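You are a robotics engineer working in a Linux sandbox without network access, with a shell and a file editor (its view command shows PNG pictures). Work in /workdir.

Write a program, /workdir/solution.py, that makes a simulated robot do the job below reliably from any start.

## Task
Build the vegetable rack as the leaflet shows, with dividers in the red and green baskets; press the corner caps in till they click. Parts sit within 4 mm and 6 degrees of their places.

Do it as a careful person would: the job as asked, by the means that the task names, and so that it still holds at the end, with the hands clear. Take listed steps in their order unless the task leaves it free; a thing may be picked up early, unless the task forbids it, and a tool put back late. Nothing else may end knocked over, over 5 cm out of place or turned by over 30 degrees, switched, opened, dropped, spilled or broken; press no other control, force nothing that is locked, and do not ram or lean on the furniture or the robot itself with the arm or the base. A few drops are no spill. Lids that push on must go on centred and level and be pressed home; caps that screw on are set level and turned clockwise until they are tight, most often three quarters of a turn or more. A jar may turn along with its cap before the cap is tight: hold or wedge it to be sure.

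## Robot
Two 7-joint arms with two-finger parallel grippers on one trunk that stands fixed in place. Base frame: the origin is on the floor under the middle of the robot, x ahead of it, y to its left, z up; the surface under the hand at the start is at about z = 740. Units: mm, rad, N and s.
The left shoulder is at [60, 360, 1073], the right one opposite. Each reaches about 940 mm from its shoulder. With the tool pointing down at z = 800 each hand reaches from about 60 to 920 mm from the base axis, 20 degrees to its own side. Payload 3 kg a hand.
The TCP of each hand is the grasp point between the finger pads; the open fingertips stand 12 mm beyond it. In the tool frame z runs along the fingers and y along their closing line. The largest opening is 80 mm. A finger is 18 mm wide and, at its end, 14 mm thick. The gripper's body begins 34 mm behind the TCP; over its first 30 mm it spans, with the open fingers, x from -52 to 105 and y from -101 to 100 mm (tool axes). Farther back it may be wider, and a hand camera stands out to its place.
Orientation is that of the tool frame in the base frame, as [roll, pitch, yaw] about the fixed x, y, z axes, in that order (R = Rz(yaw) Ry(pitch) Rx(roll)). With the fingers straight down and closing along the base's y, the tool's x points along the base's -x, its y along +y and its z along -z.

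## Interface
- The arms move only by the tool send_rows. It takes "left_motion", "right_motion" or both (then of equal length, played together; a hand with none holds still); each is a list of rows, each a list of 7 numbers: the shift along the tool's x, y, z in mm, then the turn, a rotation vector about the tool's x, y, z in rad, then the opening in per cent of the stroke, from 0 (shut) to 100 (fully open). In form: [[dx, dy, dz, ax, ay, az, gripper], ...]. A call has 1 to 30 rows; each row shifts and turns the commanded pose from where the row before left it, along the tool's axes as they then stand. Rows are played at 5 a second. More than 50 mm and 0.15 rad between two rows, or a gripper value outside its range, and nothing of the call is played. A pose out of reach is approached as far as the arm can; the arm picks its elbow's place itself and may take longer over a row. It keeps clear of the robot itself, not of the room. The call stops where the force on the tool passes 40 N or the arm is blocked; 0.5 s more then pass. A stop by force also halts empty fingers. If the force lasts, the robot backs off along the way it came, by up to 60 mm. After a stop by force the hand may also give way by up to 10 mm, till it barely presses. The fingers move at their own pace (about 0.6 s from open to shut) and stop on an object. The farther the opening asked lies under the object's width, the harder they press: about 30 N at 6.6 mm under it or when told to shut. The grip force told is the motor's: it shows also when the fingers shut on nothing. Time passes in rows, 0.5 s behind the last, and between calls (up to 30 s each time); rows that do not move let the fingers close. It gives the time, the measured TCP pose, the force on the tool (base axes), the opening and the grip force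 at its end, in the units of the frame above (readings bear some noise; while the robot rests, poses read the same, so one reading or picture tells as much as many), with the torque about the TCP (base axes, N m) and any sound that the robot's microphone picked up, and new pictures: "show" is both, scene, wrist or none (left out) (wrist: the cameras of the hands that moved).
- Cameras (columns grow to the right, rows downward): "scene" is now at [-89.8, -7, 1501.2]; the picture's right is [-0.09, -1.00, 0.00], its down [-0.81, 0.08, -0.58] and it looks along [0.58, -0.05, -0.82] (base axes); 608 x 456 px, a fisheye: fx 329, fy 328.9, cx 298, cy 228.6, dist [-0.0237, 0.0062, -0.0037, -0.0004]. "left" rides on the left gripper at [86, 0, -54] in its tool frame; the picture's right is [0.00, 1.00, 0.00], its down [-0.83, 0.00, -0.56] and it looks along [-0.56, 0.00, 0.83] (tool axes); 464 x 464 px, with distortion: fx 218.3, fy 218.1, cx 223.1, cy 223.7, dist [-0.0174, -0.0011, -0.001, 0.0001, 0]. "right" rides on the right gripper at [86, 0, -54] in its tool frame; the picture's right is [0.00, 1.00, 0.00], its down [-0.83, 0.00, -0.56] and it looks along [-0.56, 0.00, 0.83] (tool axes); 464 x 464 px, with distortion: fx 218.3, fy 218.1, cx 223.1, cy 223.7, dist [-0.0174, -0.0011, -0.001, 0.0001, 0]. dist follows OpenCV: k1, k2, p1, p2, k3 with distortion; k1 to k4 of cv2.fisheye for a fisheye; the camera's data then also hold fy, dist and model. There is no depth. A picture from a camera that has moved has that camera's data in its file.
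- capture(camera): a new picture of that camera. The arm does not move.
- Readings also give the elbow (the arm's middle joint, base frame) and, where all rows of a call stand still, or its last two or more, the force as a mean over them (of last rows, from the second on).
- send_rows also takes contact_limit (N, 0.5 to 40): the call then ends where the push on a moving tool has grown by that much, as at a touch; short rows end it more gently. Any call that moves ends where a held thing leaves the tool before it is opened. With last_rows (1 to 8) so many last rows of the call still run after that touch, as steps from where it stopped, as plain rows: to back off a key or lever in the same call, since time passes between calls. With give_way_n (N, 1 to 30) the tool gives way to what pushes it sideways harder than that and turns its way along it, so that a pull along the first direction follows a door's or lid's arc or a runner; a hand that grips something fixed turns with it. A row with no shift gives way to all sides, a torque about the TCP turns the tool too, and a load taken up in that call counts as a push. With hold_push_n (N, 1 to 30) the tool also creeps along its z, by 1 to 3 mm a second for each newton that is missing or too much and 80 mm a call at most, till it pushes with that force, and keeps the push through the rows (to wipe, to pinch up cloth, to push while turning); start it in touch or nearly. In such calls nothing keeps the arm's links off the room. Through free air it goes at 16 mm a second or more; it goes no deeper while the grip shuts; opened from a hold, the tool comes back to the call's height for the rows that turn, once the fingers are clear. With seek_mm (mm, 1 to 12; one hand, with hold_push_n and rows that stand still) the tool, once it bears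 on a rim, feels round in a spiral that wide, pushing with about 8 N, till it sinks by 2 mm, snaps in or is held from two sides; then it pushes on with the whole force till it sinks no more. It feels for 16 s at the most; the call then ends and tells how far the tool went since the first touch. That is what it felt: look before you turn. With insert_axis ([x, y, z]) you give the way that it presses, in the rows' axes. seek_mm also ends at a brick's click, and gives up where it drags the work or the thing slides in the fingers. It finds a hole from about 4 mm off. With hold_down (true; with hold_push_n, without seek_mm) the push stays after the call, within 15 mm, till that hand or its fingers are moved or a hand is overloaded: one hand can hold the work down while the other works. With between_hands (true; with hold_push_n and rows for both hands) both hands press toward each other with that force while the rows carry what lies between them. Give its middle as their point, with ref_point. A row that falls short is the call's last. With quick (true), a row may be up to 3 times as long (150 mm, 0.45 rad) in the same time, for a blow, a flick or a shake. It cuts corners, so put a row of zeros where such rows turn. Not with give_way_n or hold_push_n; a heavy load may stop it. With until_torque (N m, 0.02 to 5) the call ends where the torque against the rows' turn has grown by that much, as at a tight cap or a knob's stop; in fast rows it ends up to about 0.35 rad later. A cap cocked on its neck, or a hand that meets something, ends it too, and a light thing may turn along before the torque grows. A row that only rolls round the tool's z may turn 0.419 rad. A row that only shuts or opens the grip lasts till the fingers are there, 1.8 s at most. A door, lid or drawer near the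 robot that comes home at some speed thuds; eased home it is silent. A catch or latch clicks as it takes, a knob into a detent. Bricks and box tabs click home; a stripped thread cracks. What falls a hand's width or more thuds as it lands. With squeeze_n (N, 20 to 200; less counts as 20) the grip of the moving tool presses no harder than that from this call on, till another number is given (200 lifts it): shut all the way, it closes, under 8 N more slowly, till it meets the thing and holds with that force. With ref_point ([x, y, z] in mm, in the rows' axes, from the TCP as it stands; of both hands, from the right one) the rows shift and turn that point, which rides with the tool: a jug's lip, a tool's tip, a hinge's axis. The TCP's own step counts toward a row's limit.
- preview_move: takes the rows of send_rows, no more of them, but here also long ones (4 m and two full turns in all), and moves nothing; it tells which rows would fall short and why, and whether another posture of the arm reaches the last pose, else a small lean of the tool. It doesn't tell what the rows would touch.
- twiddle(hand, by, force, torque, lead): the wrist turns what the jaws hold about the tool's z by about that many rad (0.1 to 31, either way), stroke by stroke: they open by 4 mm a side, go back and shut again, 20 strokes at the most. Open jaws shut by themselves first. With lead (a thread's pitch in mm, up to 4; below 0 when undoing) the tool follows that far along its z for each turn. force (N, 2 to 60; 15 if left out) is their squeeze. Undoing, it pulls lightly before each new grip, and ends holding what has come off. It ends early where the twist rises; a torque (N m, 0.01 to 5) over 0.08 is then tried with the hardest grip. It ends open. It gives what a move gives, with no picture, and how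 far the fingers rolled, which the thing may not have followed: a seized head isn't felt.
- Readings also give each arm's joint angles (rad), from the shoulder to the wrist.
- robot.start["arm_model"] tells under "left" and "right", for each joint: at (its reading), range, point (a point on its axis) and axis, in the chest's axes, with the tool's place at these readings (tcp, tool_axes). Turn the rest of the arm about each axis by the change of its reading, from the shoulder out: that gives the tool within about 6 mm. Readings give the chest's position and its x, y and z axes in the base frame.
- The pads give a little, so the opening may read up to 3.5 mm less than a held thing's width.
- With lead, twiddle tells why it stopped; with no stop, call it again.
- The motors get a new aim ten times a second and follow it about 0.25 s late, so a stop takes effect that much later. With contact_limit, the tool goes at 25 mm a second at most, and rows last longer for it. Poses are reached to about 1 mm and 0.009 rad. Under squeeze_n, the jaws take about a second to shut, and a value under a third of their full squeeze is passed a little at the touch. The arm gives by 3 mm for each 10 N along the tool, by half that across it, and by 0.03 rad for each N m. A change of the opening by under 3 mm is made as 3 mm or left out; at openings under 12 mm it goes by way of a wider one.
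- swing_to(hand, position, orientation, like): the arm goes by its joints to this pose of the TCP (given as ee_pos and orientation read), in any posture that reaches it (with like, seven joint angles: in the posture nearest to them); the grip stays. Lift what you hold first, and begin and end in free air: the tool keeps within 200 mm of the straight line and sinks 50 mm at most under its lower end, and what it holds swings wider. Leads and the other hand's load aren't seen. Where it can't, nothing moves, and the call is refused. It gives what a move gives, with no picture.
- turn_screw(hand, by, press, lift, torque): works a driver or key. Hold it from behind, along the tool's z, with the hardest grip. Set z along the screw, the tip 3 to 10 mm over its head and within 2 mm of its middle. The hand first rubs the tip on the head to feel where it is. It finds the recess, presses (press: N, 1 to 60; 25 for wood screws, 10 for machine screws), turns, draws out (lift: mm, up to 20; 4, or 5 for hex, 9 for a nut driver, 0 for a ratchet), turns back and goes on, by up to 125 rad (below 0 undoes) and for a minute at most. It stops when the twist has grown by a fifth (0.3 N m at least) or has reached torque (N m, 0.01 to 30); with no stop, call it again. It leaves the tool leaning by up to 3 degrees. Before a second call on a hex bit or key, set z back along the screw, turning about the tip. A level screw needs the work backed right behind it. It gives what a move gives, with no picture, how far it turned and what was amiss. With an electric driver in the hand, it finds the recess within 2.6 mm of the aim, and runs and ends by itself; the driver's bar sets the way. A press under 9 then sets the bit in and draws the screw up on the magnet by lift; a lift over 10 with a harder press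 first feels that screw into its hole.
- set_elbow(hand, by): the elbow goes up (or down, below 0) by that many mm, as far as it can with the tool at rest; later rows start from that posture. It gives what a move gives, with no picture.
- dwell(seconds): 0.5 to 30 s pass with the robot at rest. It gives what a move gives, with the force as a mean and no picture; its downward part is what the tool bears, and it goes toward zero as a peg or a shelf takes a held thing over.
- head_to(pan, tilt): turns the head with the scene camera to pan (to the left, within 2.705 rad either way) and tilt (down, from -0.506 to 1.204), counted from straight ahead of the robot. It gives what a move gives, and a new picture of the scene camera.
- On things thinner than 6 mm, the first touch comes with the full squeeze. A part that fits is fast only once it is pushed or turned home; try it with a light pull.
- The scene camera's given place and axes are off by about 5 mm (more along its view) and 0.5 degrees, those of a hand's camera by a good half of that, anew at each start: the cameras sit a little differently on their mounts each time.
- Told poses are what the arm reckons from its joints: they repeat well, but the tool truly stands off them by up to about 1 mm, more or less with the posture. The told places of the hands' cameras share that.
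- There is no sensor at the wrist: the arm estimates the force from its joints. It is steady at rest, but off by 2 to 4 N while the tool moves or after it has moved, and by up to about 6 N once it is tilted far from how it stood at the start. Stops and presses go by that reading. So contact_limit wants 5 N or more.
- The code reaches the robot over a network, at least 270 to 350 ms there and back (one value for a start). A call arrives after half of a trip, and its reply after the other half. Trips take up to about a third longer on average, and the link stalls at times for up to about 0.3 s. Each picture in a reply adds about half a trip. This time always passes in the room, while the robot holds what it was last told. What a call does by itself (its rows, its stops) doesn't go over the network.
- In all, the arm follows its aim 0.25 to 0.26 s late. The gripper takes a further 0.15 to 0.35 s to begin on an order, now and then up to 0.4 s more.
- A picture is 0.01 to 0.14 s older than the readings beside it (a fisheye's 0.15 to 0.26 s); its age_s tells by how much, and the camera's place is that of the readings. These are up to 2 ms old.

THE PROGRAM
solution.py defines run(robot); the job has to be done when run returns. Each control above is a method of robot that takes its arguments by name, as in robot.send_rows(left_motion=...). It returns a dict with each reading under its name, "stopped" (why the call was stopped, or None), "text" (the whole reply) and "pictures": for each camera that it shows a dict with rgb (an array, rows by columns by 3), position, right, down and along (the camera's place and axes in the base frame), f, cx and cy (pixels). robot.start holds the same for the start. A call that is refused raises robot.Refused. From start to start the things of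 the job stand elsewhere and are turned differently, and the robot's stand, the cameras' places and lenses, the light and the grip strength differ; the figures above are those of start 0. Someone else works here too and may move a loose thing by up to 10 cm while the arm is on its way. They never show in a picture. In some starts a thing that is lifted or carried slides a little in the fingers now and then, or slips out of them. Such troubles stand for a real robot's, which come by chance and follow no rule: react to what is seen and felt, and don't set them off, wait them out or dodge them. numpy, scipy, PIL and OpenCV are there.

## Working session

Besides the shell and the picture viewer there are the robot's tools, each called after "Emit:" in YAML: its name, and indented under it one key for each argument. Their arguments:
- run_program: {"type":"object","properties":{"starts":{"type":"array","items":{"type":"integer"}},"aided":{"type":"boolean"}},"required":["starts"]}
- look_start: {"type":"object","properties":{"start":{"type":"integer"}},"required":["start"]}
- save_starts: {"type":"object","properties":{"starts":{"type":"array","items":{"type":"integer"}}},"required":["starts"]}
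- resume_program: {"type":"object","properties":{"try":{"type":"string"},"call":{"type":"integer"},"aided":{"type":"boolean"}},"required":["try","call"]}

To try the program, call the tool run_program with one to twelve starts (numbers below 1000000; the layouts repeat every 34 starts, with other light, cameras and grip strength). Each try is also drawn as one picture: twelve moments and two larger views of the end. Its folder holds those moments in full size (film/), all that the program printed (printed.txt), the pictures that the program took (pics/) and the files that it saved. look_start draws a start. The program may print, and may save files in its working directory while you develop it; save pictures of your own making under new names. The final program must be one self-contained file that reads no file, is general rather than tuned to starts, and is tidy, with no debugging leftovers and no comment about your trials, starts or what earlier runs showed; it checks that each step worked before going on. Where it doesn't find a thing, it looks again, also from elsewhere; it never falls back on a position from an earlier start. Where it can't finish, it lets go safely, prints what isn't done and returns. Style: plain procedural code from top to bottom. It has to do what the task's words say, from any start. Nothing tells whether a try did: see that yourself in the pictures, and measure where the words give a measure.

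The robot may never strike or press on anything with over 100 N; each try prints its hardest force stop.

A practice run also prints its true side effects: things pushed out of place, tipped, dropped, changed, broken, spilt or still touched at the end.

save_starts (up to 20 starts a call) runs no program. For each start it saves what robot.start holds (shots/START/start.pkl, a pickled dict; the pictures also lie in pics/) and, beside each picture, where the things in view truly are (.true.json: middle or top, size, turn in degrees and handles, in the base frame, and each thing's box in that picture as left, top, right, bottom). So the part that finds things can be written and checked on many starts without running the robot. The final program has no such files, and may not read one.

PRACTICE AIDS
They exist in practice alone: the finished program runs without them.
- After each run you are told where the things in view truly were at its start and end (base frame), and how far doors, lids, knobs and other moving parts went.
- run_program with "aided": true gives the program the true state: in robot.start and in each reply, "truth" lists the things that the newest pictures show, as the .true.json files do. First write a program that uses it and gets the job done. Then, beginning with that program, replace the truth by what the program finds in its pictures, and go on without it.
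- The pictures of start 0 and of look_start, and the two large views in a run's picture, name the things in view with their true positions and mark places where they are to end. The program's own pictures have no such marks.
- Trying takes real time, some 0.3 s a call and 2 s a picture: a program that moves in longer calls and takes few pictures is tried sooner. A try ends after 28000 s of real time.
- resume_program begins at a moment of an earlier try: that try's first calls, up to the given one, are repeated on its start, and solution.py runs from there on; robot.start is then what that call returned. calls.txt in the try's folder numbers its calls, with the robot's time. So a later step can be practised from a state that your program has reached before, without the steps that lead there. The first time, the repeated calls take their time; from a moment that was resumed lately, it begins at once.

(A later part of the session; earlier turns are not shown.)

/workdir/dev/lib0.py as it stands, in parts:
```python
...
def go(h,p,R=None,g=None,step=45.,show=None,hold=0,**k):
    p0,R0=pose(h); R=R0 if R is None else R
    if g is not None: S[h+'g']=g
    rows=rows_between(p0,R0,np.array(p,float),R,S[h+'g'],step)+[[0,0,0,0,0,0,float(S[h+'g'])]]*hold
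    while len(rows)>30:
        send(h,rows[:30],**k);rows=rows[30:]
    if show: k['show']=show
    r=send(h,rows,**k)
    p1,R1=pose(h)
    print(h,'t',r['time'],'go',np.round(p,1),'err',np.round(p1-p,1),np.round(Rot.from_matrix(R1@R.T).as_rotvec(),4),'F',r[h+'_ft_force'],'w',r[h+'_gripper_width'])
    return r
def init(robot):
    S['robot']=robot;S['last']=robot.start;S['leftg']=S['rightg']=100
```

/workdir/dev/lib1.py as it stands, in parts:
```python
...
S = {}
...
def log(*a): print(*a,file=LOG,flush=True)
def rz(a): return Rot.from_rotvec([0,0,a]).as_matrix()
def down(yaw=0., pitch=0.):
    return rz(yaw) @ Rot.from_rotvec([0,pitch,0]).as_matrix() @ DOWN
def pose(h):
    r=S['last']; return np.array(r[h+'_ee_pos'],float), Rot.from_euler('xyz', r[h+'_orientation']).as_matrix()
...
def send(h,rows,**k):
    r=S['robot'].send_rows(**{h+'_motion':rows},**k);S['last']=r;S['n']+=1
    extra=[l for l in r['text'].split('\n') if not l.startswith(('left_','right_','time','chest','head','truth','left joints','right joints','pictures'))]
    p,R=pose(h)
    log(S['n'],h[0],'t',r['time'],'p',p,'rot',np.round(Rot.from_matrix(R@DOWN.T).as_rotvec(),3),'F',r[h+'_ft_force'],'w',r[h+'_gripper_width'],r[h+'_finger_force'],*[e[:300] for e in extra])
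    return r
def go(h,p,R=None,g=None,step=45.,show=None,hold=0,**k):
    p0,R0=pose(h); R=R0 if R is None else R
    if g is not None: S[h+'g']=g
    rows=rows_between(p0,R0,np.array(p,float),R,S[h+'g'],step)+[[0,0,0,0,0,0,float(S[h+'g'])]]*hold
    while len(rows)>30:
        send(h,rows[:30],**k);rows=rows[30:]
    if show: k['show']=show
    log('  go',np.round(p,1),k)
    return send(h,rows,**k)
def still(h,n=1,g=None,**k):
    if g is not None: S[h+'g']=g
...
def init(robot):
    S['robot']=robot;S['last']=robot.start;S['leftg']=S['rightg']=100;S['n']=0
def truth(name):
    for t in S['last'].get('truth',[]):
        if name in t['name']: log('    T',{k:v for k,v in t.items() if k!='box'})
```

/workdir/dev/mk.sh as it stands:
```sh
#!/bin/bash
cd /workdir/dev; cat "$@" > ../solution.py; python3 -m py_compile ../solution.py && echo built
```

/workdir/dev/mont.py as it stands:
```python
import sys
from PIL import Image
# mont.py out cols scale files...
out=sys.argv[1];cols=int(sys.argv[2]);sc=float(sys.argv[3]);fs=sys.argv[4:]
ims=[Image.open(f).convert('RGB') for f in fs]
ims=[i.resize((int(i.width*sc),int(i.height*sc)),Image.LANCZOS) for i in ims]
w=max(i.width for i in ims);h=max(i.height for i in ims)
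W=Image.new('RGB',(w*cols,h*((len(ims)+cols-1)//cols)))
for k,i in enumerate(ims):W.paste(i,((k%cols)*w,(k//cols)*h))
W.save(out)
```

View /workdir/v/a.png

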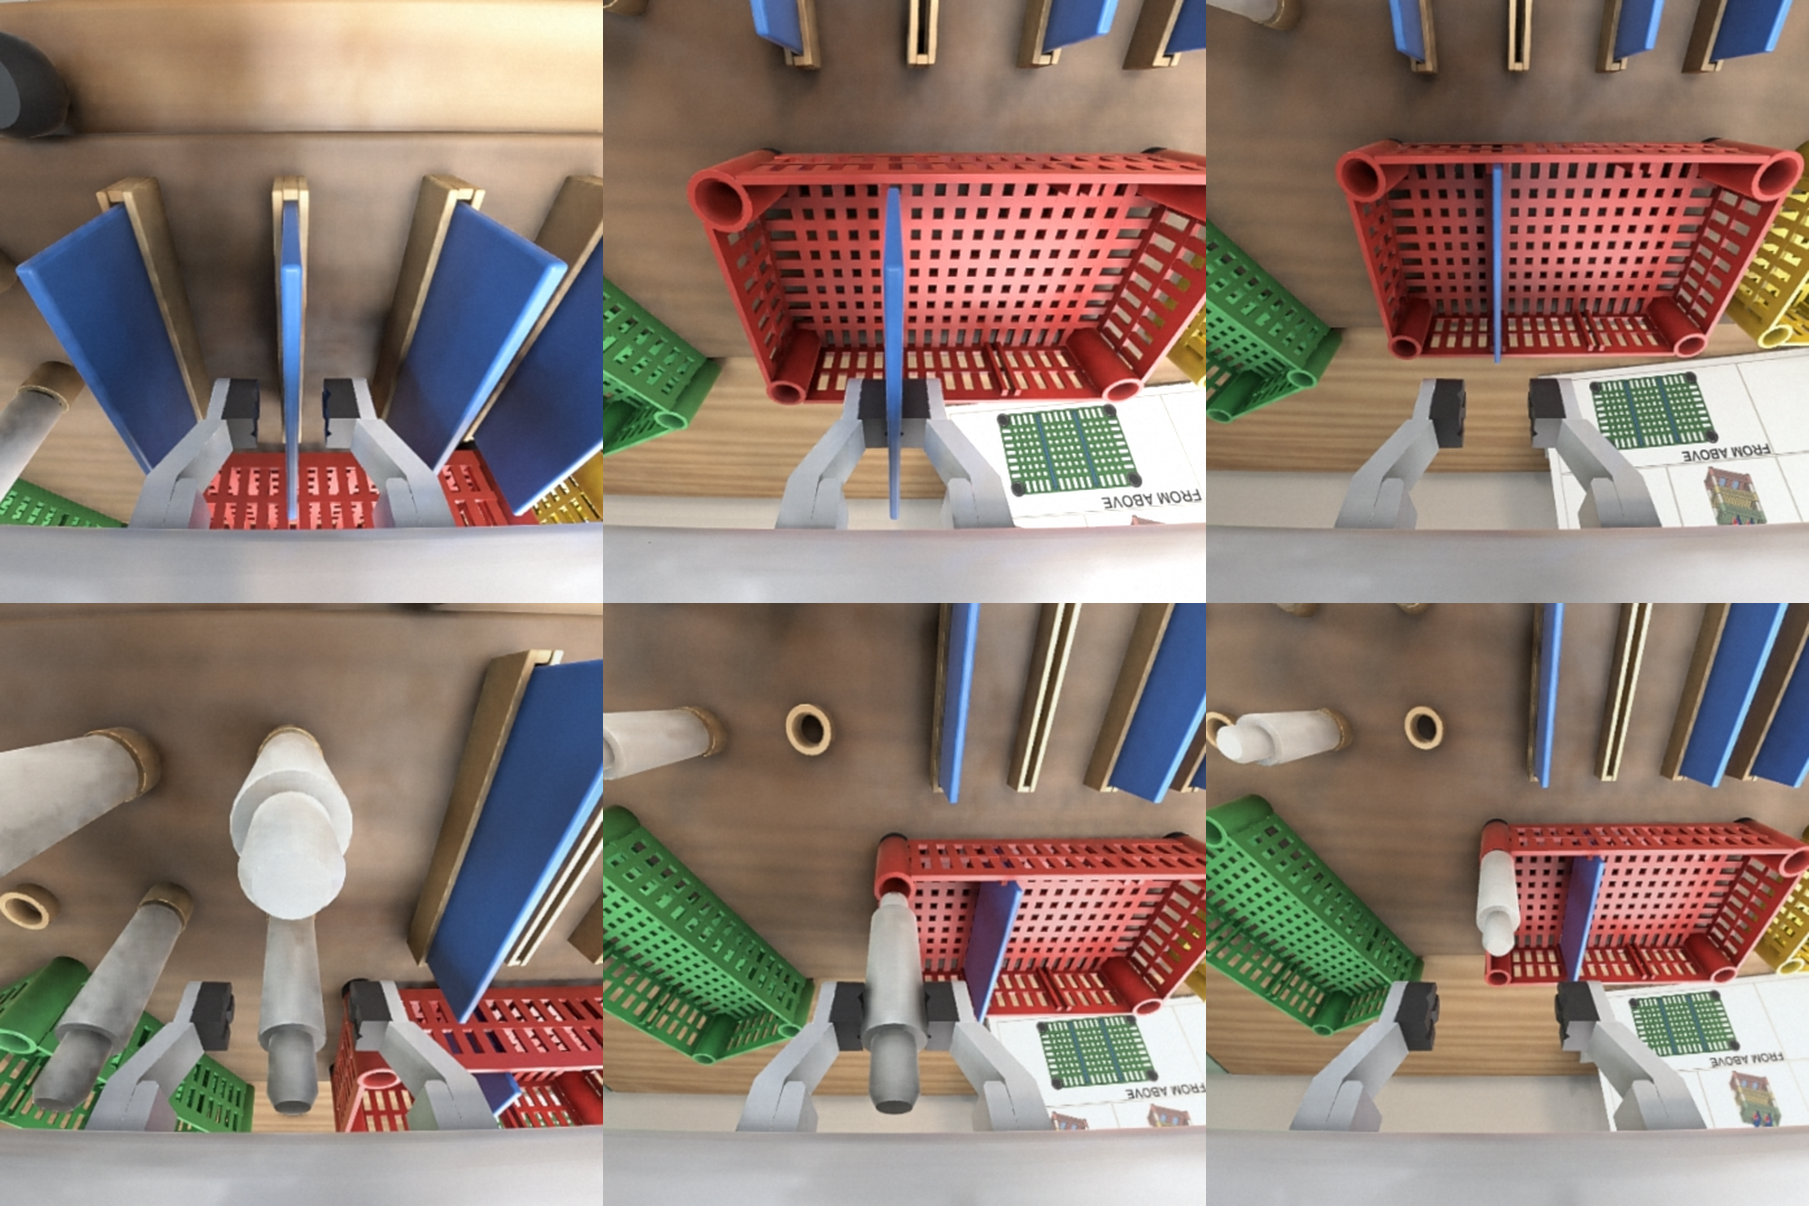

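```bash
cd /workdir/dev && python3 - <<'EOF'
s=open('lib1.py').read()
s=s.replace("""    p0,R0=pose(h); R=R0 if R is None else R
""","""    p0,R0=S[h+'c']; R=R0 if R is None else R; p=np.array(p,float)
""").replace("""    return send(h,rows,**k)
def still""","""    r=send(h,rows,**k)
    m,Rm=pose(h)
    if r['stopped']:
        d=(p-p0)/np.linalg.norm(p-p0); p=p0+d*((m-p0)@d)
    log('       err',np.round(m-p,1),np.round(Rot.from_matrix(Rm@R.T).as_rotvec()*1000))
    S[h+'c']=(p,R)
    return r
def resync(h): S[h+'c']=pose(h)
def still""").replace("S['n']=0","S['n']=0;resync('left');resync('right')").replace("def truth(name):","def truth(name,near=None):").replace("if name in t['name']: log('    T',{k:v for k,v in t.items() if k!='box'})","if name in t['name'] and (near is None or np.linalg.norm(np.array(t['centre'][:2])-near[:2])<30): log('    T',t['name'],t['centre'],t['yaw'],t['tilt'])")
s=s.replace("*[e[:300] for e in extra]","*[e[:200].replace('; the commanded pose now lies on the row\\'s line, as far along as the tool got','') for e in extra]")
open('lib1.py','w').write(s)
EOF
cat > e3.py <<'EOF'
D=down()
def A(*a): return np.array(a,float)
def park(h):
    p,_=S[h+'c']; go(h,[max(p[0],400),p[1],max(p[2],1000)]); go(h,[450,400 if h=='left' else -400,1100],D,g=100)
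def divider(h,y,y2,top):
    go(h,[400,y,top+90],D,g=30);go(h,[350,y,900],D)
    go(h,[350,y,820],D);go(h,[350,y,798],D,step=10)
    still(h,1,g=0)
    go(h,[350,y,top+80],D,step=25)
    go(h,[520,y2,top+80],D);go(h,[520,y2,top+52],D,step=10,show='wrist',hold=1);truth('divider',A(520,y2))
    go(h,[520,y2,top-5],D,step=5,contact_limit=8)
    still(h,1,g=30); go(h,[520,y2,top+90],D,show='wrist');truth('divider',A(520,y2))
def post(h,x,y,x2,y2,top):
    go(h,[x,y,S[h+'c'][0][2]],D,g=55)
    go(h,[x,y,860],D);go(h,[x,y,824],D,step=10)
    still(h,1,g=0)
    go(h,[x,y,top+170],D,step=35)
    go(h,[x2,y2,top+170],D);go(h,[x2,y2,top+90],D);go(h,[x2,y2,top+80],D,step=5,hold=1)
    go(h,[x2,y2,top+45],D,step=5,contact_limit=8)
    still(h,1,g=55); go(h,[x2,y2,top+170],D)
def basket(h,c,yaw,yaw2,top,name):
    sg=1 if h=='right' else -1
    p=A(*c,0)+rz(yaw)@A(0,sg*66.2,0); R=down(yaw);R2=down(yaw2)
    go(h,p+[0,0,1000],R,g=40); go(h,p+[0,0,860],R,show='wrist');go(h,p+[0,0,790],R,step=10)
    still(h,1,g=0); still(h,2,show='wrist')
    go(h,p+[0,0,820],R,step=10,hold=3,show='wrist');truth(name)
    go(h,p+[0,0,top+150],R,step=25)
    q=A(520-66.2,-80,0)
    go(h,q+[0,0,top+150],R2,step=30);go(h,q+[0,0,top+126],R2,step=5,hold=1,show='both');truth(name)
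    go(h,q+[0,0,top+90],R2,step=3,contact_limit=8,show='both');truth(name)
    still(h,1,g=40); go(h,q+[0,0,top+200],R2,show='wrist');truth(name)
def cap(h,x,y,z,x2,y2,top):
    go(h,[400,y,1100],D,g=55);go(h,[400,y,800],D)
    go(h,[x,y,790],D,show='wrist');go(h,[x,y,z+26],D,step=10)
    still(h,1,g=0);still(h,1,show='wrist')
    go(h,[x,y,800],D);go(h,[400,y,810],D);go(h,[400,y,1100],D)
    go(h,[x2,y2,1100],D);go(h,[x2,y2,top+45],D);go(h,[x2,y2,top+32],D,step=5,hold=1,show='wrist');truth('cap')
    go(h,[x2,y2,top+5],D,step=3,contact_limit=6,show='wrist');truth('cap')
    p=S[h+'c'][0]
    for k in range(8): go(h,p-[0,0,1.5*(k+1)],D,hold=1)
    still(h,1,show='wrist');truth('cap')
    go(h,p,D);still(h,1,g=55);go(h,[x2,y2,1100],D,show='wrist');truth('cap')
def run(robot):
    init(robot); r='right';l='left'
    park(l)
    divider(r,-105,-116.3,810);divider(r,-55,-43.7,810)
    post(r,385,-230,578,-183,810);post(r,315,-230,462,-183,810);park(r)
    go(l,[400,200,1000]);post(l,385,70,578,23,810);post(l,315,70,462,23,810)
    still(l,1,show='wrist');truth('post')
    basket(l,(520,195),-np.pi/2,-np.pi/2,810,'yellow')
    post(l,385,135,578,23,920);post(l,315,135,462,23,920);park(l)
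    post(r,385,-295,578,-183,920);post(r,315,-295,462,-183,920)
    basket(r,(558,-379),np.radians(28),np.pi/2,920,'green')
    divider(r,-155,-116.3,1030);divider(r,-5,-43.7,1030);park(r)
    cap(l,384,305,752,578,23,1030)
    park(l)
EOF
./mk.sh lib1.py e3.py
```

```text
built
```

Emit:
run_program:
  starts: [0]
  aided: true

```text
start 0: the program ran to its end; ended at 361 s after 193 calls; force stops 0; side effects: none; picture: runs/006_start0/film.png
truly, at the start (base frame, mm): yellow rack basket middle [520.0, 195.0, 777.0], turned -90.0 degrees; green rack basket middle [558.0, -379.0, 777.0], turned -152.0 degrees; rack post middle [385.0, 70.0, 800.0], turned -90.0 degrees; rack post middle [385.0, 135.0, 800.0], turned -90.0 degrees; rack post middle [315.0, 70.0, 800.0], turned -90.0 degrees; rack post middle [315.0, 135.0, 800.0], turned -90.0 degrees; rack post middle [385.0, -230.0, 800.0], turned -90.0 degrees; rack post middle [385.0, -295.0, 800.0], turned -90.0 degrees; rack post middle [315.0, -230.0, 800.0], turned -90.0 degrees; rack post middle [315.0, -295.0, 800.0], turned -90.0 degrees; basket divider middle [350.0, -5.0, 780.0], turned -90.0 degrees; basket divider middle [350.0, -55.0, 780.0], turned -90.0 degrees; basket divider middle [350.0, -105.0, 780.0], turned -90.0 degrees; basket divider middle [350.0, -155.0, 780.0], turned -90.0 degrees; corner cap middle [384.0, 305.0, 765.0], turned 124.0 degrees; corner cap middle [276.0, 280.0, 765.0], turned -112.0 degrees
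truly, at the end (base frame, mm): yellow rack basket middle [520.0, -81.0, 895.0], turned -90.0 degrees; green rack basket middle [520.0, -80.0, 1005.0], turned -90.0 degrees; rack post middle [578.0, 23.0, 840.0], turned -90.0 degrees; rack post middle [578.0, 22.0, 950.0], turned -90.0 degrees; rack post middle [463.0, 23.0, 840.0], turned -90.0 degrees; rack post middle [462.0, 23.0, 950.0], turned -90.0 degrees; rack post middle [578.0, -183.0, 840.0], turned -90.0 degrees; rack post middle [578.0, -183.0, 950.0], turned -90.0 degrees; rack post middle [462.0, -183.0, 840.0], turned -90.0 degrees; rack post middle [462.0, -183.0, 950.0], turned -90.0 degrees; basket divider middle [521.0, -44.0, 1012.0], turned -90.0 degrees; basket divider middle [521.0, -44.0, 792.0], turned -90.0 degrees; basket divider middle [521.0, -117.0, 792.0], turned -90.0 degrees; basket divider middle [520.0, -116.0, 1012.0], turned -90.0 degrees; corner cap middle [578.0, 23.0, 1032.0], turned 123.0 degrees; corner cap middle [276.0, 280.0, 765.0], turned -112.0 degrees
```

```bash
cd /workdir; d=$(ls -d runs/* | tail -1); ls $d/pics | grep png | tr '\n' ' '; python3 - $d <<'EOF'
import sys,re
L=open(sys.argv[1]+'/log.txt').read().split('\n')
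for i,l in enumerate(L):
    if ' T ' in l or 'stopped' in l or 'sound' in l or 'click' in l: print(l[:220].replace('the force on the tool changed by as much as was asked','touch'))
    if 'err' in l:
        v=[float(x) for x in re.findall(r'-?\d+\.\d*',l)]
        if max(map(abs,v[:3]))>1.5: print('BIG',L[i-1][:120],l)
EOF
```

```text
000_left.png 000_right.png 000_scene.png 012_right.png 017_right.png 027_right.png 031_right.png 093_left.png 095_left.png 099_left.png 100_left.png 104_left.png 104_scene.png 105_left.png 105_scene.png 107_left.png 163_right.png 166_right.png 167_right.png 171_right.png 171_scene.png 172_right.png 172_scene.png 174_right.png 183_right.png 186_right.png 195_right.png 198_right.png 204_left.png 207_left.png 214_left.png 215_left.png 225_left.png 228_left.png     T basket divider [520.0, -117.0, 844.0] -90.0 0
11 r t 20.8 p [ 520.8 -115.4  809.9] rot [0.002 0.002 0.   ] F [-1.5, 0.4, 0.6] w 3.6 30.0 stopped in row 12 (right hand): touch
    T basket divider [520.0, -117.0, 792.0] -90.0 0
    T basket divider [520.0, -44.0, 845.0] -90.0 0
22 r t 40.1 p [520.6 -43.6 809.3] rot [0.002 0.002 0.001] F [-1.7, 0.1, 1.4] w 3.6 30.4 stopped in row 12 (right hand): touch
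    T basket divider [521.0, -44.0, 792.0] -90.0 0
33 r t 59.0 p [ 578.1 -183.   863.9] rot [ 0.001 -0.    -0.   ] F [-0.1, 0.5, 1.2] w 21.3 30.2 stopped in row 7 (right hand): touch
44 r t 78.5 p [ 462.4 -182.9  864.2] rot [ 0.001 -0.    -0.   ] F [-0.7, 0.5, 2.8] w 21.3 29.4 stopped in row 7 (right hand): touch
58 l t 103.3 p [578.6  23.8 863.6] rot [-0.001  0.    -0.001] F [-1.3, -1.7, 0.6] w 21.3 30.0 stopped in row 7 (left hand): touch
69 l t 125.2 p [463.3  22.7 864.3] rot [-0.001  0.    -0.001] F [0.3, -1.7, -0.6] w 21.0 29.7 stopped in row 7 (left hand): touch
    T rack post [578.0, 23.0, 840.0] -90.0 0
    T rack post [385.0, 135.0, 800.0] -90.0 0
    T rack post [463.0, 23.0, 840.0] -90.0 0
    T rack post [315.0, 135.0, 800.0] -90.0 0
    T rack post [578.0, -183.0, 840.0] -90.0 0
    T rack post [385.0, -295.0, 800.0] -90.0 0
    T rack post [462.0, -183.0, 840.0] -90.0 0
    T rack post [315.0, -295.0, 800.0] -90.0 0
    T yellow rack basket [520.0, 195.0, 806.0] -90.0 0
    T yellow rack basket [520.0, -80.0, 923.0] -90.0 0
82 l t 152.8 p [454.6 -80.2 908.4] rot [-0.    -0.003 -1.571] F [-0.3, -0.9, -1.0] w 3.0 29.9 stopped in row 12 (left hand): touch
    T yellow rack basket [520.0, -80.0, 895.0] -90.0 0
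    T yellow rack basket [521.0, -80.0, 895.0] -90.0 0
93 l t 174.1 p [578.9  23.5 973.7] rot [-0.004  0.002 -0.004] F [-1.4, -0.5, 0.2] w 21.3 30.0 stopped in row 7 (left hand): touch
104 l t 195.9 p [463.1  23.4 974.7] rot [-0.001  0.001 -0.002] F [-1.3, -0.2, -0.3] w 21.0 30.0 stopped in row 7 (left hand): touch
BIG 108 l t 203.4 p [ 451.8  399.3 1099.8] rot [-0.001  0.001 -0.002] F [-1.9, -0.9, -0.1] w 80.1 0.1        err [ 1.8 -0.7 -0.2] [-1.  1. -2.]
117 r t 220.6 p [ 578.4 -183.2  974.3] rot [-0.002  0.002 -0.002] F [-1.6, 0.1, 0.6] w 21.3 30.2 stopped in row 7 (right hand): touch
128 r t 240.9 p [ 462.3 -183.5  973.7] rot [-0.002  0.    -0.002] F [-0.1, 0.9, 1.1] w 21.0 30.1 stopped in row 7 (right hand): touch
    T green rack basket [558.0, -379.0, 806.0] -152.0 0
    T green rack basket [520.0, -80.0, 1032.0] -90.0 0
140 r t 266.1 p [ 454.   -80.2 1018.2] rot [-0.004  0.002  1.57 ] F [0.2, -0.7, 0.4] w 2.7 29.7 stopped in row 12 (right hand): touch
    T green rack basket [520.0, -80.0, 1005.0] -90.0 0
    T green rack basket [520.0, -80.0, 1005.0] -90.0 0
    T basket divider [521.0, -117.0, 792.0] -90.0 0
    T basket divider [520.0, -117.0, 1065.0] -90.0 0
151 r t 289.8 p [ 520.1 -116.9 1029.7] rot [0.002 0.    0.002] F [-0.8, -1.2, 1.3] w 3.6 30.5 stopped in row 12 (right hand): touch
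    T basket divider [521.0, -117.0, 792.0] -90.0 0
    T basket divider [520.0, -116.0, 1012.0] -90.0 0
    T basket divider [520.0, -44.0, 1065.0] -90.0 0
    T basket divider [521.0, -44.0, 792.0] -90.0 0
162 r t 311.6 p [ 520.9  -44.6 1028.9] rot [-0.004  0.002 -0.002] F [0.4, 0.6, -0.1] w 3.6 29.6 stopped in row 12 (right hand): touch
    T basket divider [521.0, -44.0, 1012.0] -90.0 0
    T basket divider [521.0, -44.0, 792.0] -90.0 0
    T corner cap [577.0, 23.0, 1049.0] 124.0 0
    T corner cap [276.0, 280.0, 765.0] -112.0 0
    T corner cap [257.0, -183.0, 753.0] -131.0 0
179 l t 340.8 p [ 578.1   23.1 1044.9] rot [-0.001  0.001 -0.004] F [-0.3, -0.6, 1.2] w 23.7 29.9 stopped in row 8 (left hand): touch
    T corner cap [577.0, 23.0, 1033.0] 124.0 0
    T corner cap [276.0, 280.0, 765.0] -112.0 0
    T corner cap [257.0, -183.0, 753.0] -131.0 0
BIG 181 l t 343.5 p [ 578.2   22.9 1044.7] rot [-0.001 -0.002 -0.002] F [-0.5, -0.6, 6.1] w 23.7 29.9        err [ 0.2 -0.1  2.8] [-1. -2. -2.]
BIG 182 l t 344.8 p [ 578.    22.8 1044.6] rot [-0.001 -0.004 -0.002] F [0.4, -0.7, 7.8] w 23.7 30.1        err [ 0.  -0.2  4.2] [-1. -4. -2.]
BIG 183 l t 346.0 p [ 578.3   23.  1043.6] rot [-0.001 -0.004 -0.002] F [0.2, -1.3, 9.7] w 23.7 30.3 heard: snap        err [0.3 0.  4.7] [-1. -4. -2.]
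BIG 184 l t 347.3 p [ 578.2   22.9 1043.6] rot [-0.001 -0.002 -0.002] F [0.2, -1.0, 11.5] w 23.7 30.2        err [ 0.2 -0.1  6.2] [-1. -2. -2.]
BIG 185 l t 348.6 p [ 578.4   22.8 1043.5] rot [-0.002 -0.005 -0.002] F [-0.8, -0.3, 15.1] w 23.7 29.9        err [ 0.4 -0.2  7.6] [-2. -5. -2.]
BIG 186 l t 349.9 p [ 578.5   22.7 1043.5] rot [-0.002 -0.005 -0.002] F [-1.1, 0.0, 16.9] w 23.7 30.0        err [ 0.5 -0.3  9.1] [-2. -5. -2.]
BIG 187 l t 351.2 p [ 578.8   22.5 1043.4] rot [-0.002 -0.007 -0.004] F [-1.6, 0.5, 20.3] w 23.7 29.8        err [ 0.8 -0.5 10.5] [-2. -7. -4.]
    T corner cap [578.0, 22.0, 1031.0] 123.0 0
    T corner cap [276.0, 280.0, 765.0] -112.0 0
    T corner cap [257.0, -183.0, 753.0] -131.0 0
    T corner cap [578.0, 23.0, 1032.0] 123.0 0
    T corner cap [276.0, 280.0, 765.0] -112.0 0
    T corner cap [257.0, -183.0, 753.0] -131.0 0
```

```bash
cd /workdir; p=runs/006_start0/pics; python3 dev/mont.py v/a.png 3 1.3 $p/093_left.png $p/095_left.png $p/104_left.png $p/171_right.png $p/174_right.png $p/183_right.png $p/207_left.png $p/214_left.png $p/228_left.png; grep -A1 "^[0-9]* [lr] t" runs/006_start0/log.txt | grep -B1 err | grep -o "err.*" | sed -n 1,40p | tr '\n' ' '
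```

```text
err [0. 0. 0.] [0. 0. 0.] err [ 0.8 -0.9 -0.3] [ 0. -0. -0.] err [-0.5 -0.1  0.6] [-2.  1. -1.] err [ 0.6 -0.2 -0.1] [ 0. -2. -2.] err [0.  0.2 0.3] [1. 2. 0.] err [0.1 0.1 0.5] [2. 2. 0.] err [0.  0.2 0. ] [1. 2. 0.] err [ 0.3 -0.2  0.5] [1. 2. 0.] err [ 0.3 -0.4 -0.1] [1. 2. 0.] err [0.8 0.9 0. ] [2. 2. 0.] err [-0.4  0.2 -0.1] [1. 0. 0.] err [-0.3  0.3 -0.1] [ 0. -2. -0.] err [ 0.1 -0.3 -0.9] [ 0. -2. -0.] err [ 0.  -0.6 -0.5] [2. 2. 1.] err [-0.3  0.1 -0.8] [0. 2. 1.] err [-0.2  0.1 -0.2] [0. 2. 1.] err [ 0.5 -0.5  0. ] [0. 2. 1.] err [-0.1  0.1 -0.1] [2. 2. 1.] err [0.6 0.1 0. ] [2. 2. 1.] err [-0.1 -0.2 -0.1] [2. 0. 1.] err [-0.1 -0.6 -0.7] [ 4. -2.  1.] err [-0.3 -0.6 -0.4] [ 1. -0. -0.] err [ 0.3  0.  -0.2] [ 1.  2. -0.] err [-0.2 -0.4 -0.3] [-2.  2. -0.] err [ 0.7 -1.   0.3] [ 1. -0. -0.] err [-0.8 -0.6  0.6] [ 1. -2. -0.] err [-0.2 -0.9 -0.2] [ 1. -0. -0.] err [0.1 0.  0. ] [ 1. -0. -0.] err [-0.1 -0.3 -0.4] [ 1. -0. -0.] err [-0.1 -0.6 -0.9] [-2. -2. -2.] err [-0.1 -0.4 -0.2] [-2.  2. -0.] err [ 0.  -0.2 -0.3] [-2.  2. -0.] err [ 0.1 -0.1 -0.2] [-2.  2. -2.] err [ 1.3  0.  -0.1] [ 1. -0. -2.] err [ 0.9 -0.6 -0.1] [ 1. -0. -0.] err [ 0.3 -0.2 -0.3] [ 1. -0. -0.] err [0.4 0.1 0. ] [ 1. -0. -0.] err [-0.4  0.3 -0.2] [ 1. -2. -0.] err [ 0.4  0.  -0.4] [-2.  0. -2.] err [ 0.6 -0.1  0.7] [ 2. -0. -0.] 
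```

View /workdir/v/a.png

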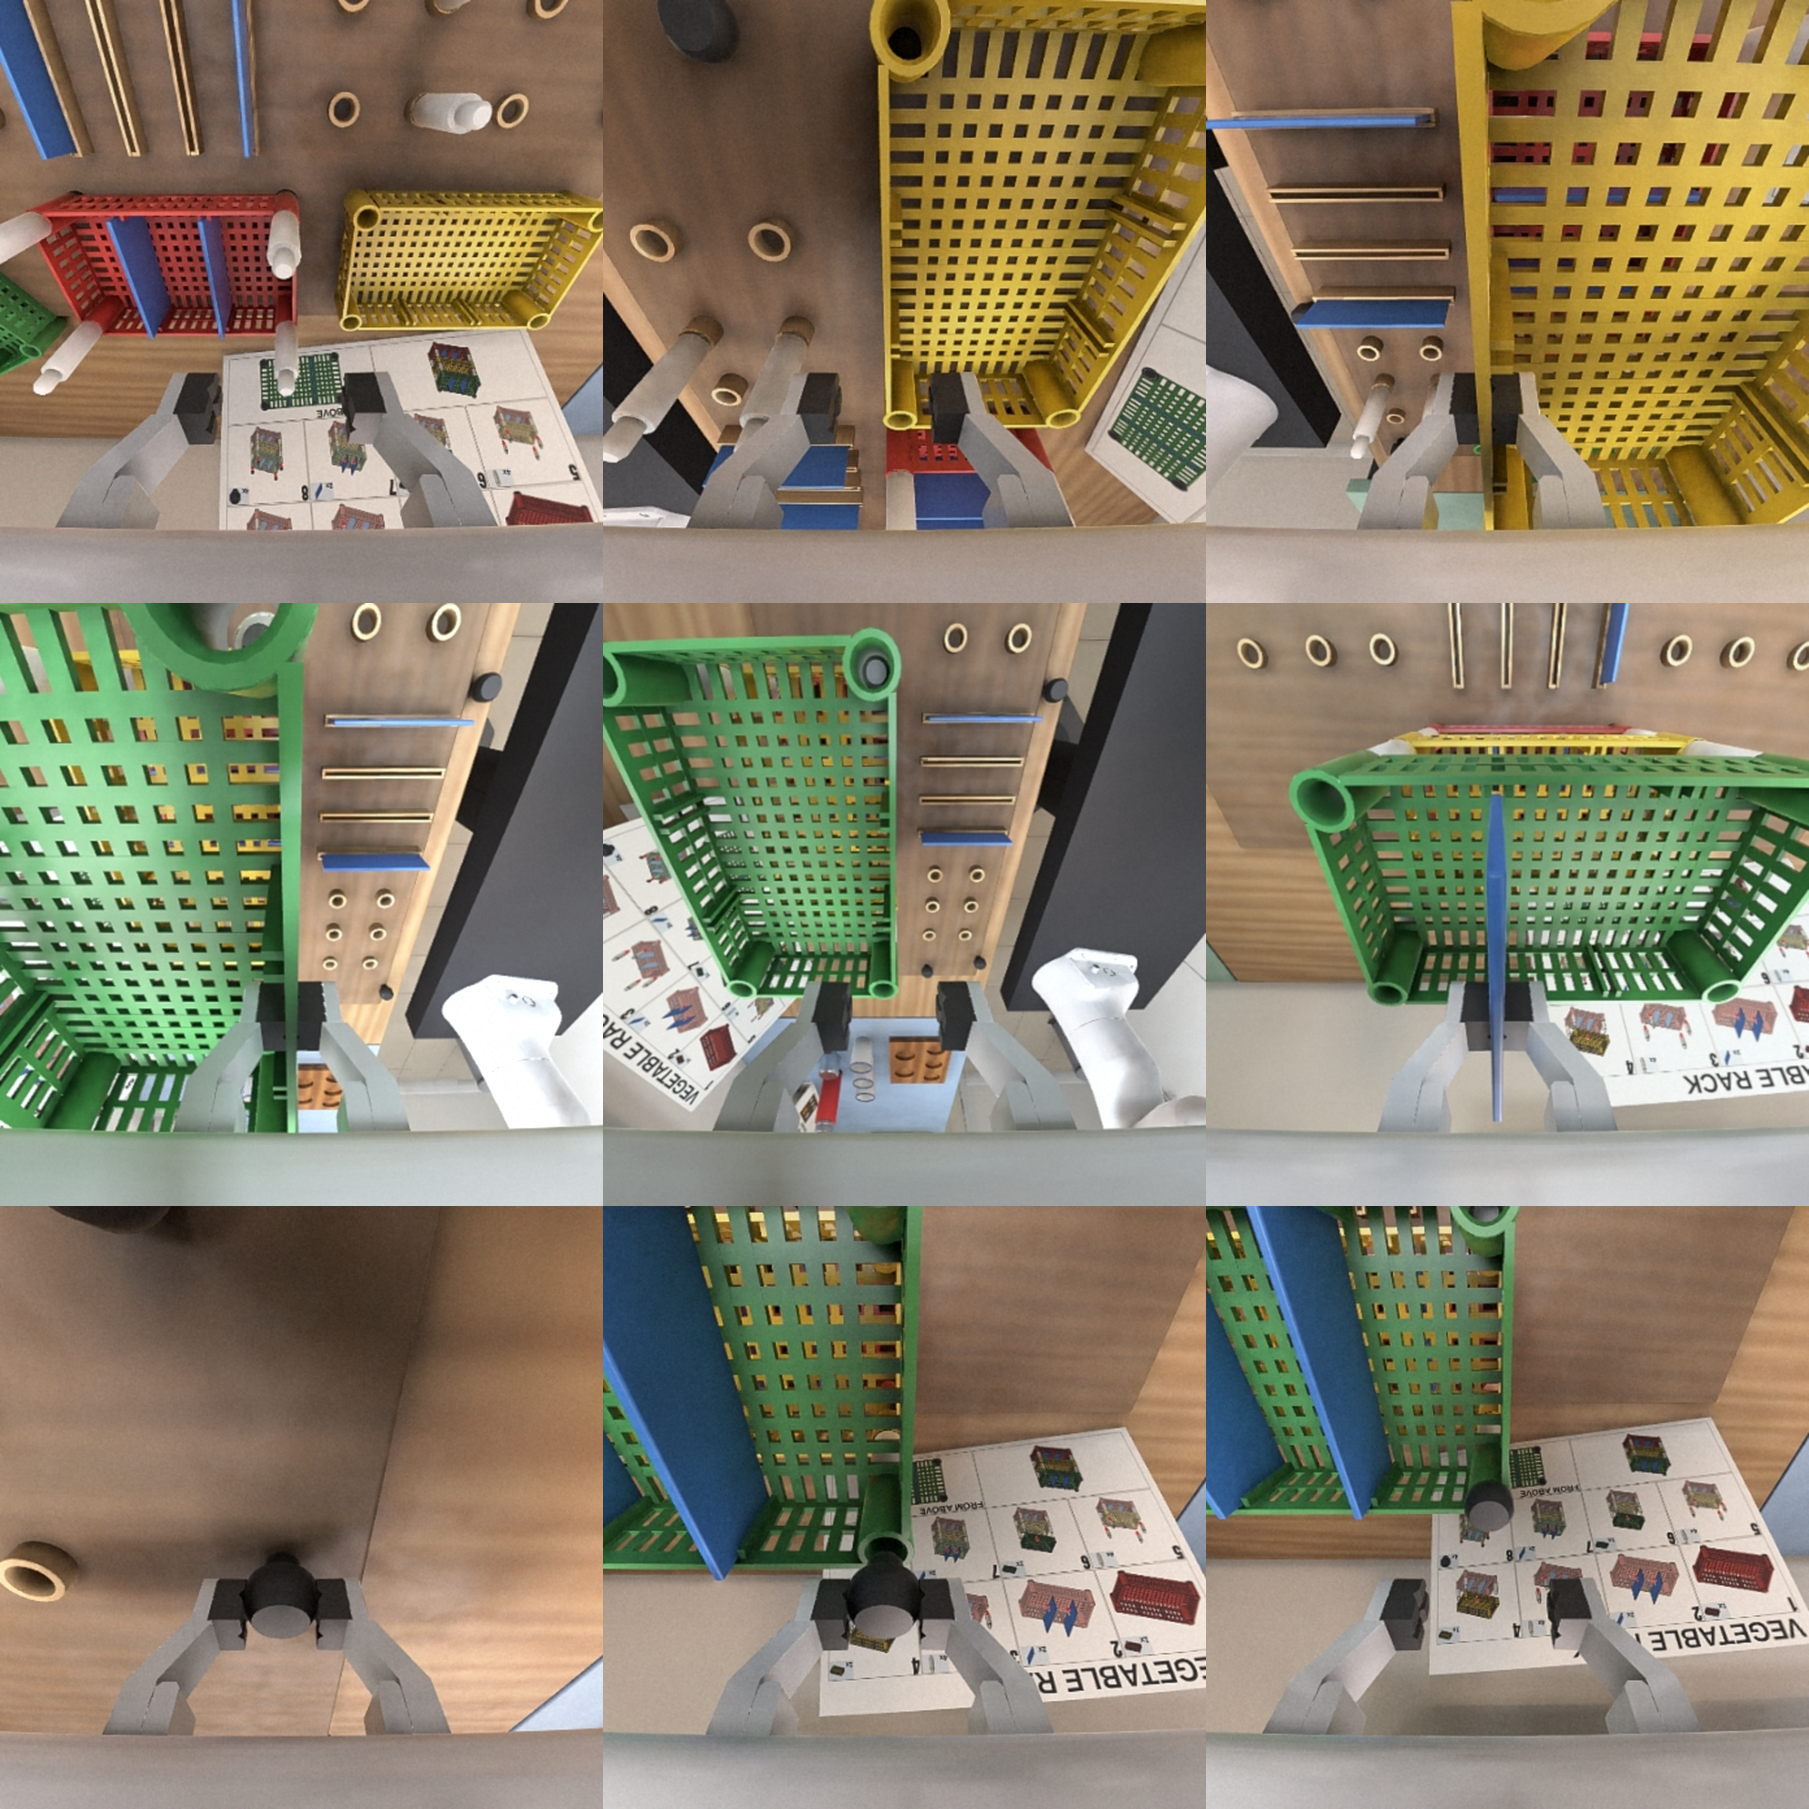

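```bash
cd /workdir/dev && cat > e4.py <<'EOF'
D=down()
def run(robot):
    init(robot); h='right'; S['rightg']=55
    go(h,[578,-183,930],D); go(h,[540,-230,930],D,g=0)
    for xt,yt in [(-36,0),(-42,0),(-50,0),(-56,0),(-42,35),(-50,35),(-42,-35),(-42,-70),(-36,90),(-30,-95),(42,0),(55,0),(70,0),(86,0),(100,0),(108,0),(86,24),(86,32),(55,24),(42,50)]:
        p=np.array([578+xt,-183-yt,875.]); go(h,p,D)
        lo=824 if yt>=0 else 834
        r=go(h,[p[0],p[1],lo],D,step=4,contact_limit=5)
        print(xt,yt,'ztool',round(pose(h)[0][2]-888,1),bool(r['stopped']))
        go(h,p,D)
    go(h,[540,-230,930],D)
    r=robot.preview_move(right_motion=[[0,0,-50,0,0,0,0],[-100,0,0,0,0,0,0]]); log(r)
    r=robot.preview_move(right_motion=[[0,0,-50,0,0,0,0],[-500,0,0,0,0,0,0],[500,0,0,0,0,2.5,0]]); log(r)
    go(h,[520,-80,1000],D,g=100)
    go('left',[520,200,1000],down(-np.pi/2,0.0)); go('left',[520,160,1000],down(-np.pi/2,-0.9),show='both')
    go(h,[520,-80,1000],down(np.pi/2));robot.capture(camera='left')
EOF
./mk.sh lib1.py e4.py; sed -n 33,36p ../runs/006_start0/calls.txt
```

```text
built
33 59.0 s send_rows
34 60.4 s send_rows
35 62.0 s send_rows
36 64.2 s send_rows
```

Emit:
resume_program:
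  try: "006_start0"
  call: 34

```text
start 0: the program ran to its end; ended at 192 s after 70 calls; force stops 0; side effects: none; picture: runs/007_start0/film.png
truly, at the start (base frame, mm): yellow rack basket middle [520.0, 195.0, 777.0], turned -90.0 degrees; green rack basket middle [558.0, -379.0, 777.0], turned -152.0 degrees; rack post middle [385.0, 70.0, 800.0], turned -90.0 degrees; rack post middle [385.0, 135.0, 800.0], turned -90.0 degrees; rack post middle [315.0, 70.0, 800.0], turned -90.0 degrees; rack post middle [315.0, 135.0, 800.0], turned -90.0 degrees; rack post middle [385.0, -230.0, 800.0], turned -90.0 degrees; rack post middle [385.0, -295.0, 800.0], turned -90.0 degrees; rack post middle [315.0, -230.0, 800.0], turned -90.0 degrees; rack post middle [315.0, -295.0, 800.0], turned -90.0 degrees; basket divider middle [350.0, -5.0, 780.0], turned -90.0 degrees; basket divider middle [350.0, -55.0, 780.0], turned -90.0 degrees; basket divider middle [350.0, -105.0, 780.0], turned -90.0 degrees; basket divider middle [350.0, -155.0, 780.0], turned -90.0 degrees; corner cap middle [384.0, 305.0, 765.0], turned 124.0 degrees; corner cap middle [276.0, 280.0, 765.0], turned -112.0 degrees
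truly, at the end (base frame, mm): yellow rack basket middle [520.0, 195.0, 777.0], turned -90.0 degrees; green rack basket middle [558.0, -379.0, 777.0], turned -152.0 degrees; rack post middle [385.0, 70.0, 800.0], turned -90.0 degrees; rack post middle [385.0, 135.0, 800.0], turned -90.0 degrees; rack post middle [315.0, 70.0, 800.0], turned -90.0 degrees; rack post middle [315.0, 135.0, 800.0], turned -90.0 degrees; rack post middle [577.0, -183.0, 840.0], turned -91.0 degrees; rack post middle [385.0, -295.0, 800.0], turned -90.0 degrees; rack post middle [315.0, -230.0, 800.0], turned -90.0 degrees; rack post middle [315.0, -295.0, 800.0], turned -90.0 degrees; basket divider middle [350.0, -5.0, 780.0], turned -90.0 degrees; basket divider middle [521.0, -44.0, 792.0], turned -90.0 degrees; basket divider middle [520.0, -117.0, 792.0], turned -90.0 degrees; basket divider middle [350.0, -155.0, 780.0], turned -90.0 degrees; corner cap middle [384.0, 305.0, 765.0], turned 124.0 degrees; corner cap middle [276.0, 280.0, 765.0], turned -112.0 degrees
-36 0 ztool -45.3 True
-42 0 ztool -45.3 True
-50 0 ztool -45.4 True
-56 0 ztool -45.4 True
-42 35 ztool -63.6 False
-50 35 ztool -63.5 False
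-42 -35 ztool -53.5 False
-42 -70 ztool -52.9 False
-36 90 ztool -62.7 False
-30 -95 ztool -52.5 False
42 0 ztool -62.2 False
55 0 ztool -61.5 False
70 0 ztool -61.7 False
86 0 ztool -52.4 True
100 0 ztool -61.3 True
108 0 ztool -63.9 False
86 24 ztool -63.4 False
86 32 ztool -62.6 False
55 24 ztool -62.4 False
42 50 ztool -62.4 False
```

```bash
cd /workdir; d=$(ls -d runs/* | tail -1); ls $d/pics | grep png | tr '\n' ' '; grep "^{" $d/log.txt | cut -c1-1200
```

```text
130_left.png 130_scene.png 132_left.png {'stopped': None, 'text': 'every row is in reach', 'every row is in reach': '', 'pictures': {}}
{'stopped': None, 'text': 'right hand would fall short: row 2, 3 (row 2: the arm is stretched; short by 192.0 mm and 0.0 rad; another posture of the arm reaches the last pose)', 'right hand would fall short': 'row 2, 3 (row 2: the arm is stretched; short by 192.0 mm and 0.0 rad; another posture of the arm reaches the last pose)', 'pictures': {}}
```

```bash
cd /workdir; p=runs/007_start0/pics; python3 - <<'EOF'
from PIL import Image
p='/workdir/runs/007_start0/pics/'
a=Image.open(p+'130_left.png').rotate(180).resize((696,696),Image.LANCZOS);b=Image.open(p+'132_left.png').rotate(180).resize((696,696),Image.LANCZOS);c=Image.open(p+'130_scene.png').crop((120,0,440,220)).resize((1012,696),Image.LANCZOS)
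W=Image.new('RGB',(1392,1392));W.paste(a,(0,0));W.paste(b,(696,0));W.paste(c,(0,696));W.save('/workdir/v/a.png')
EOF
```

```text
(no output)
```

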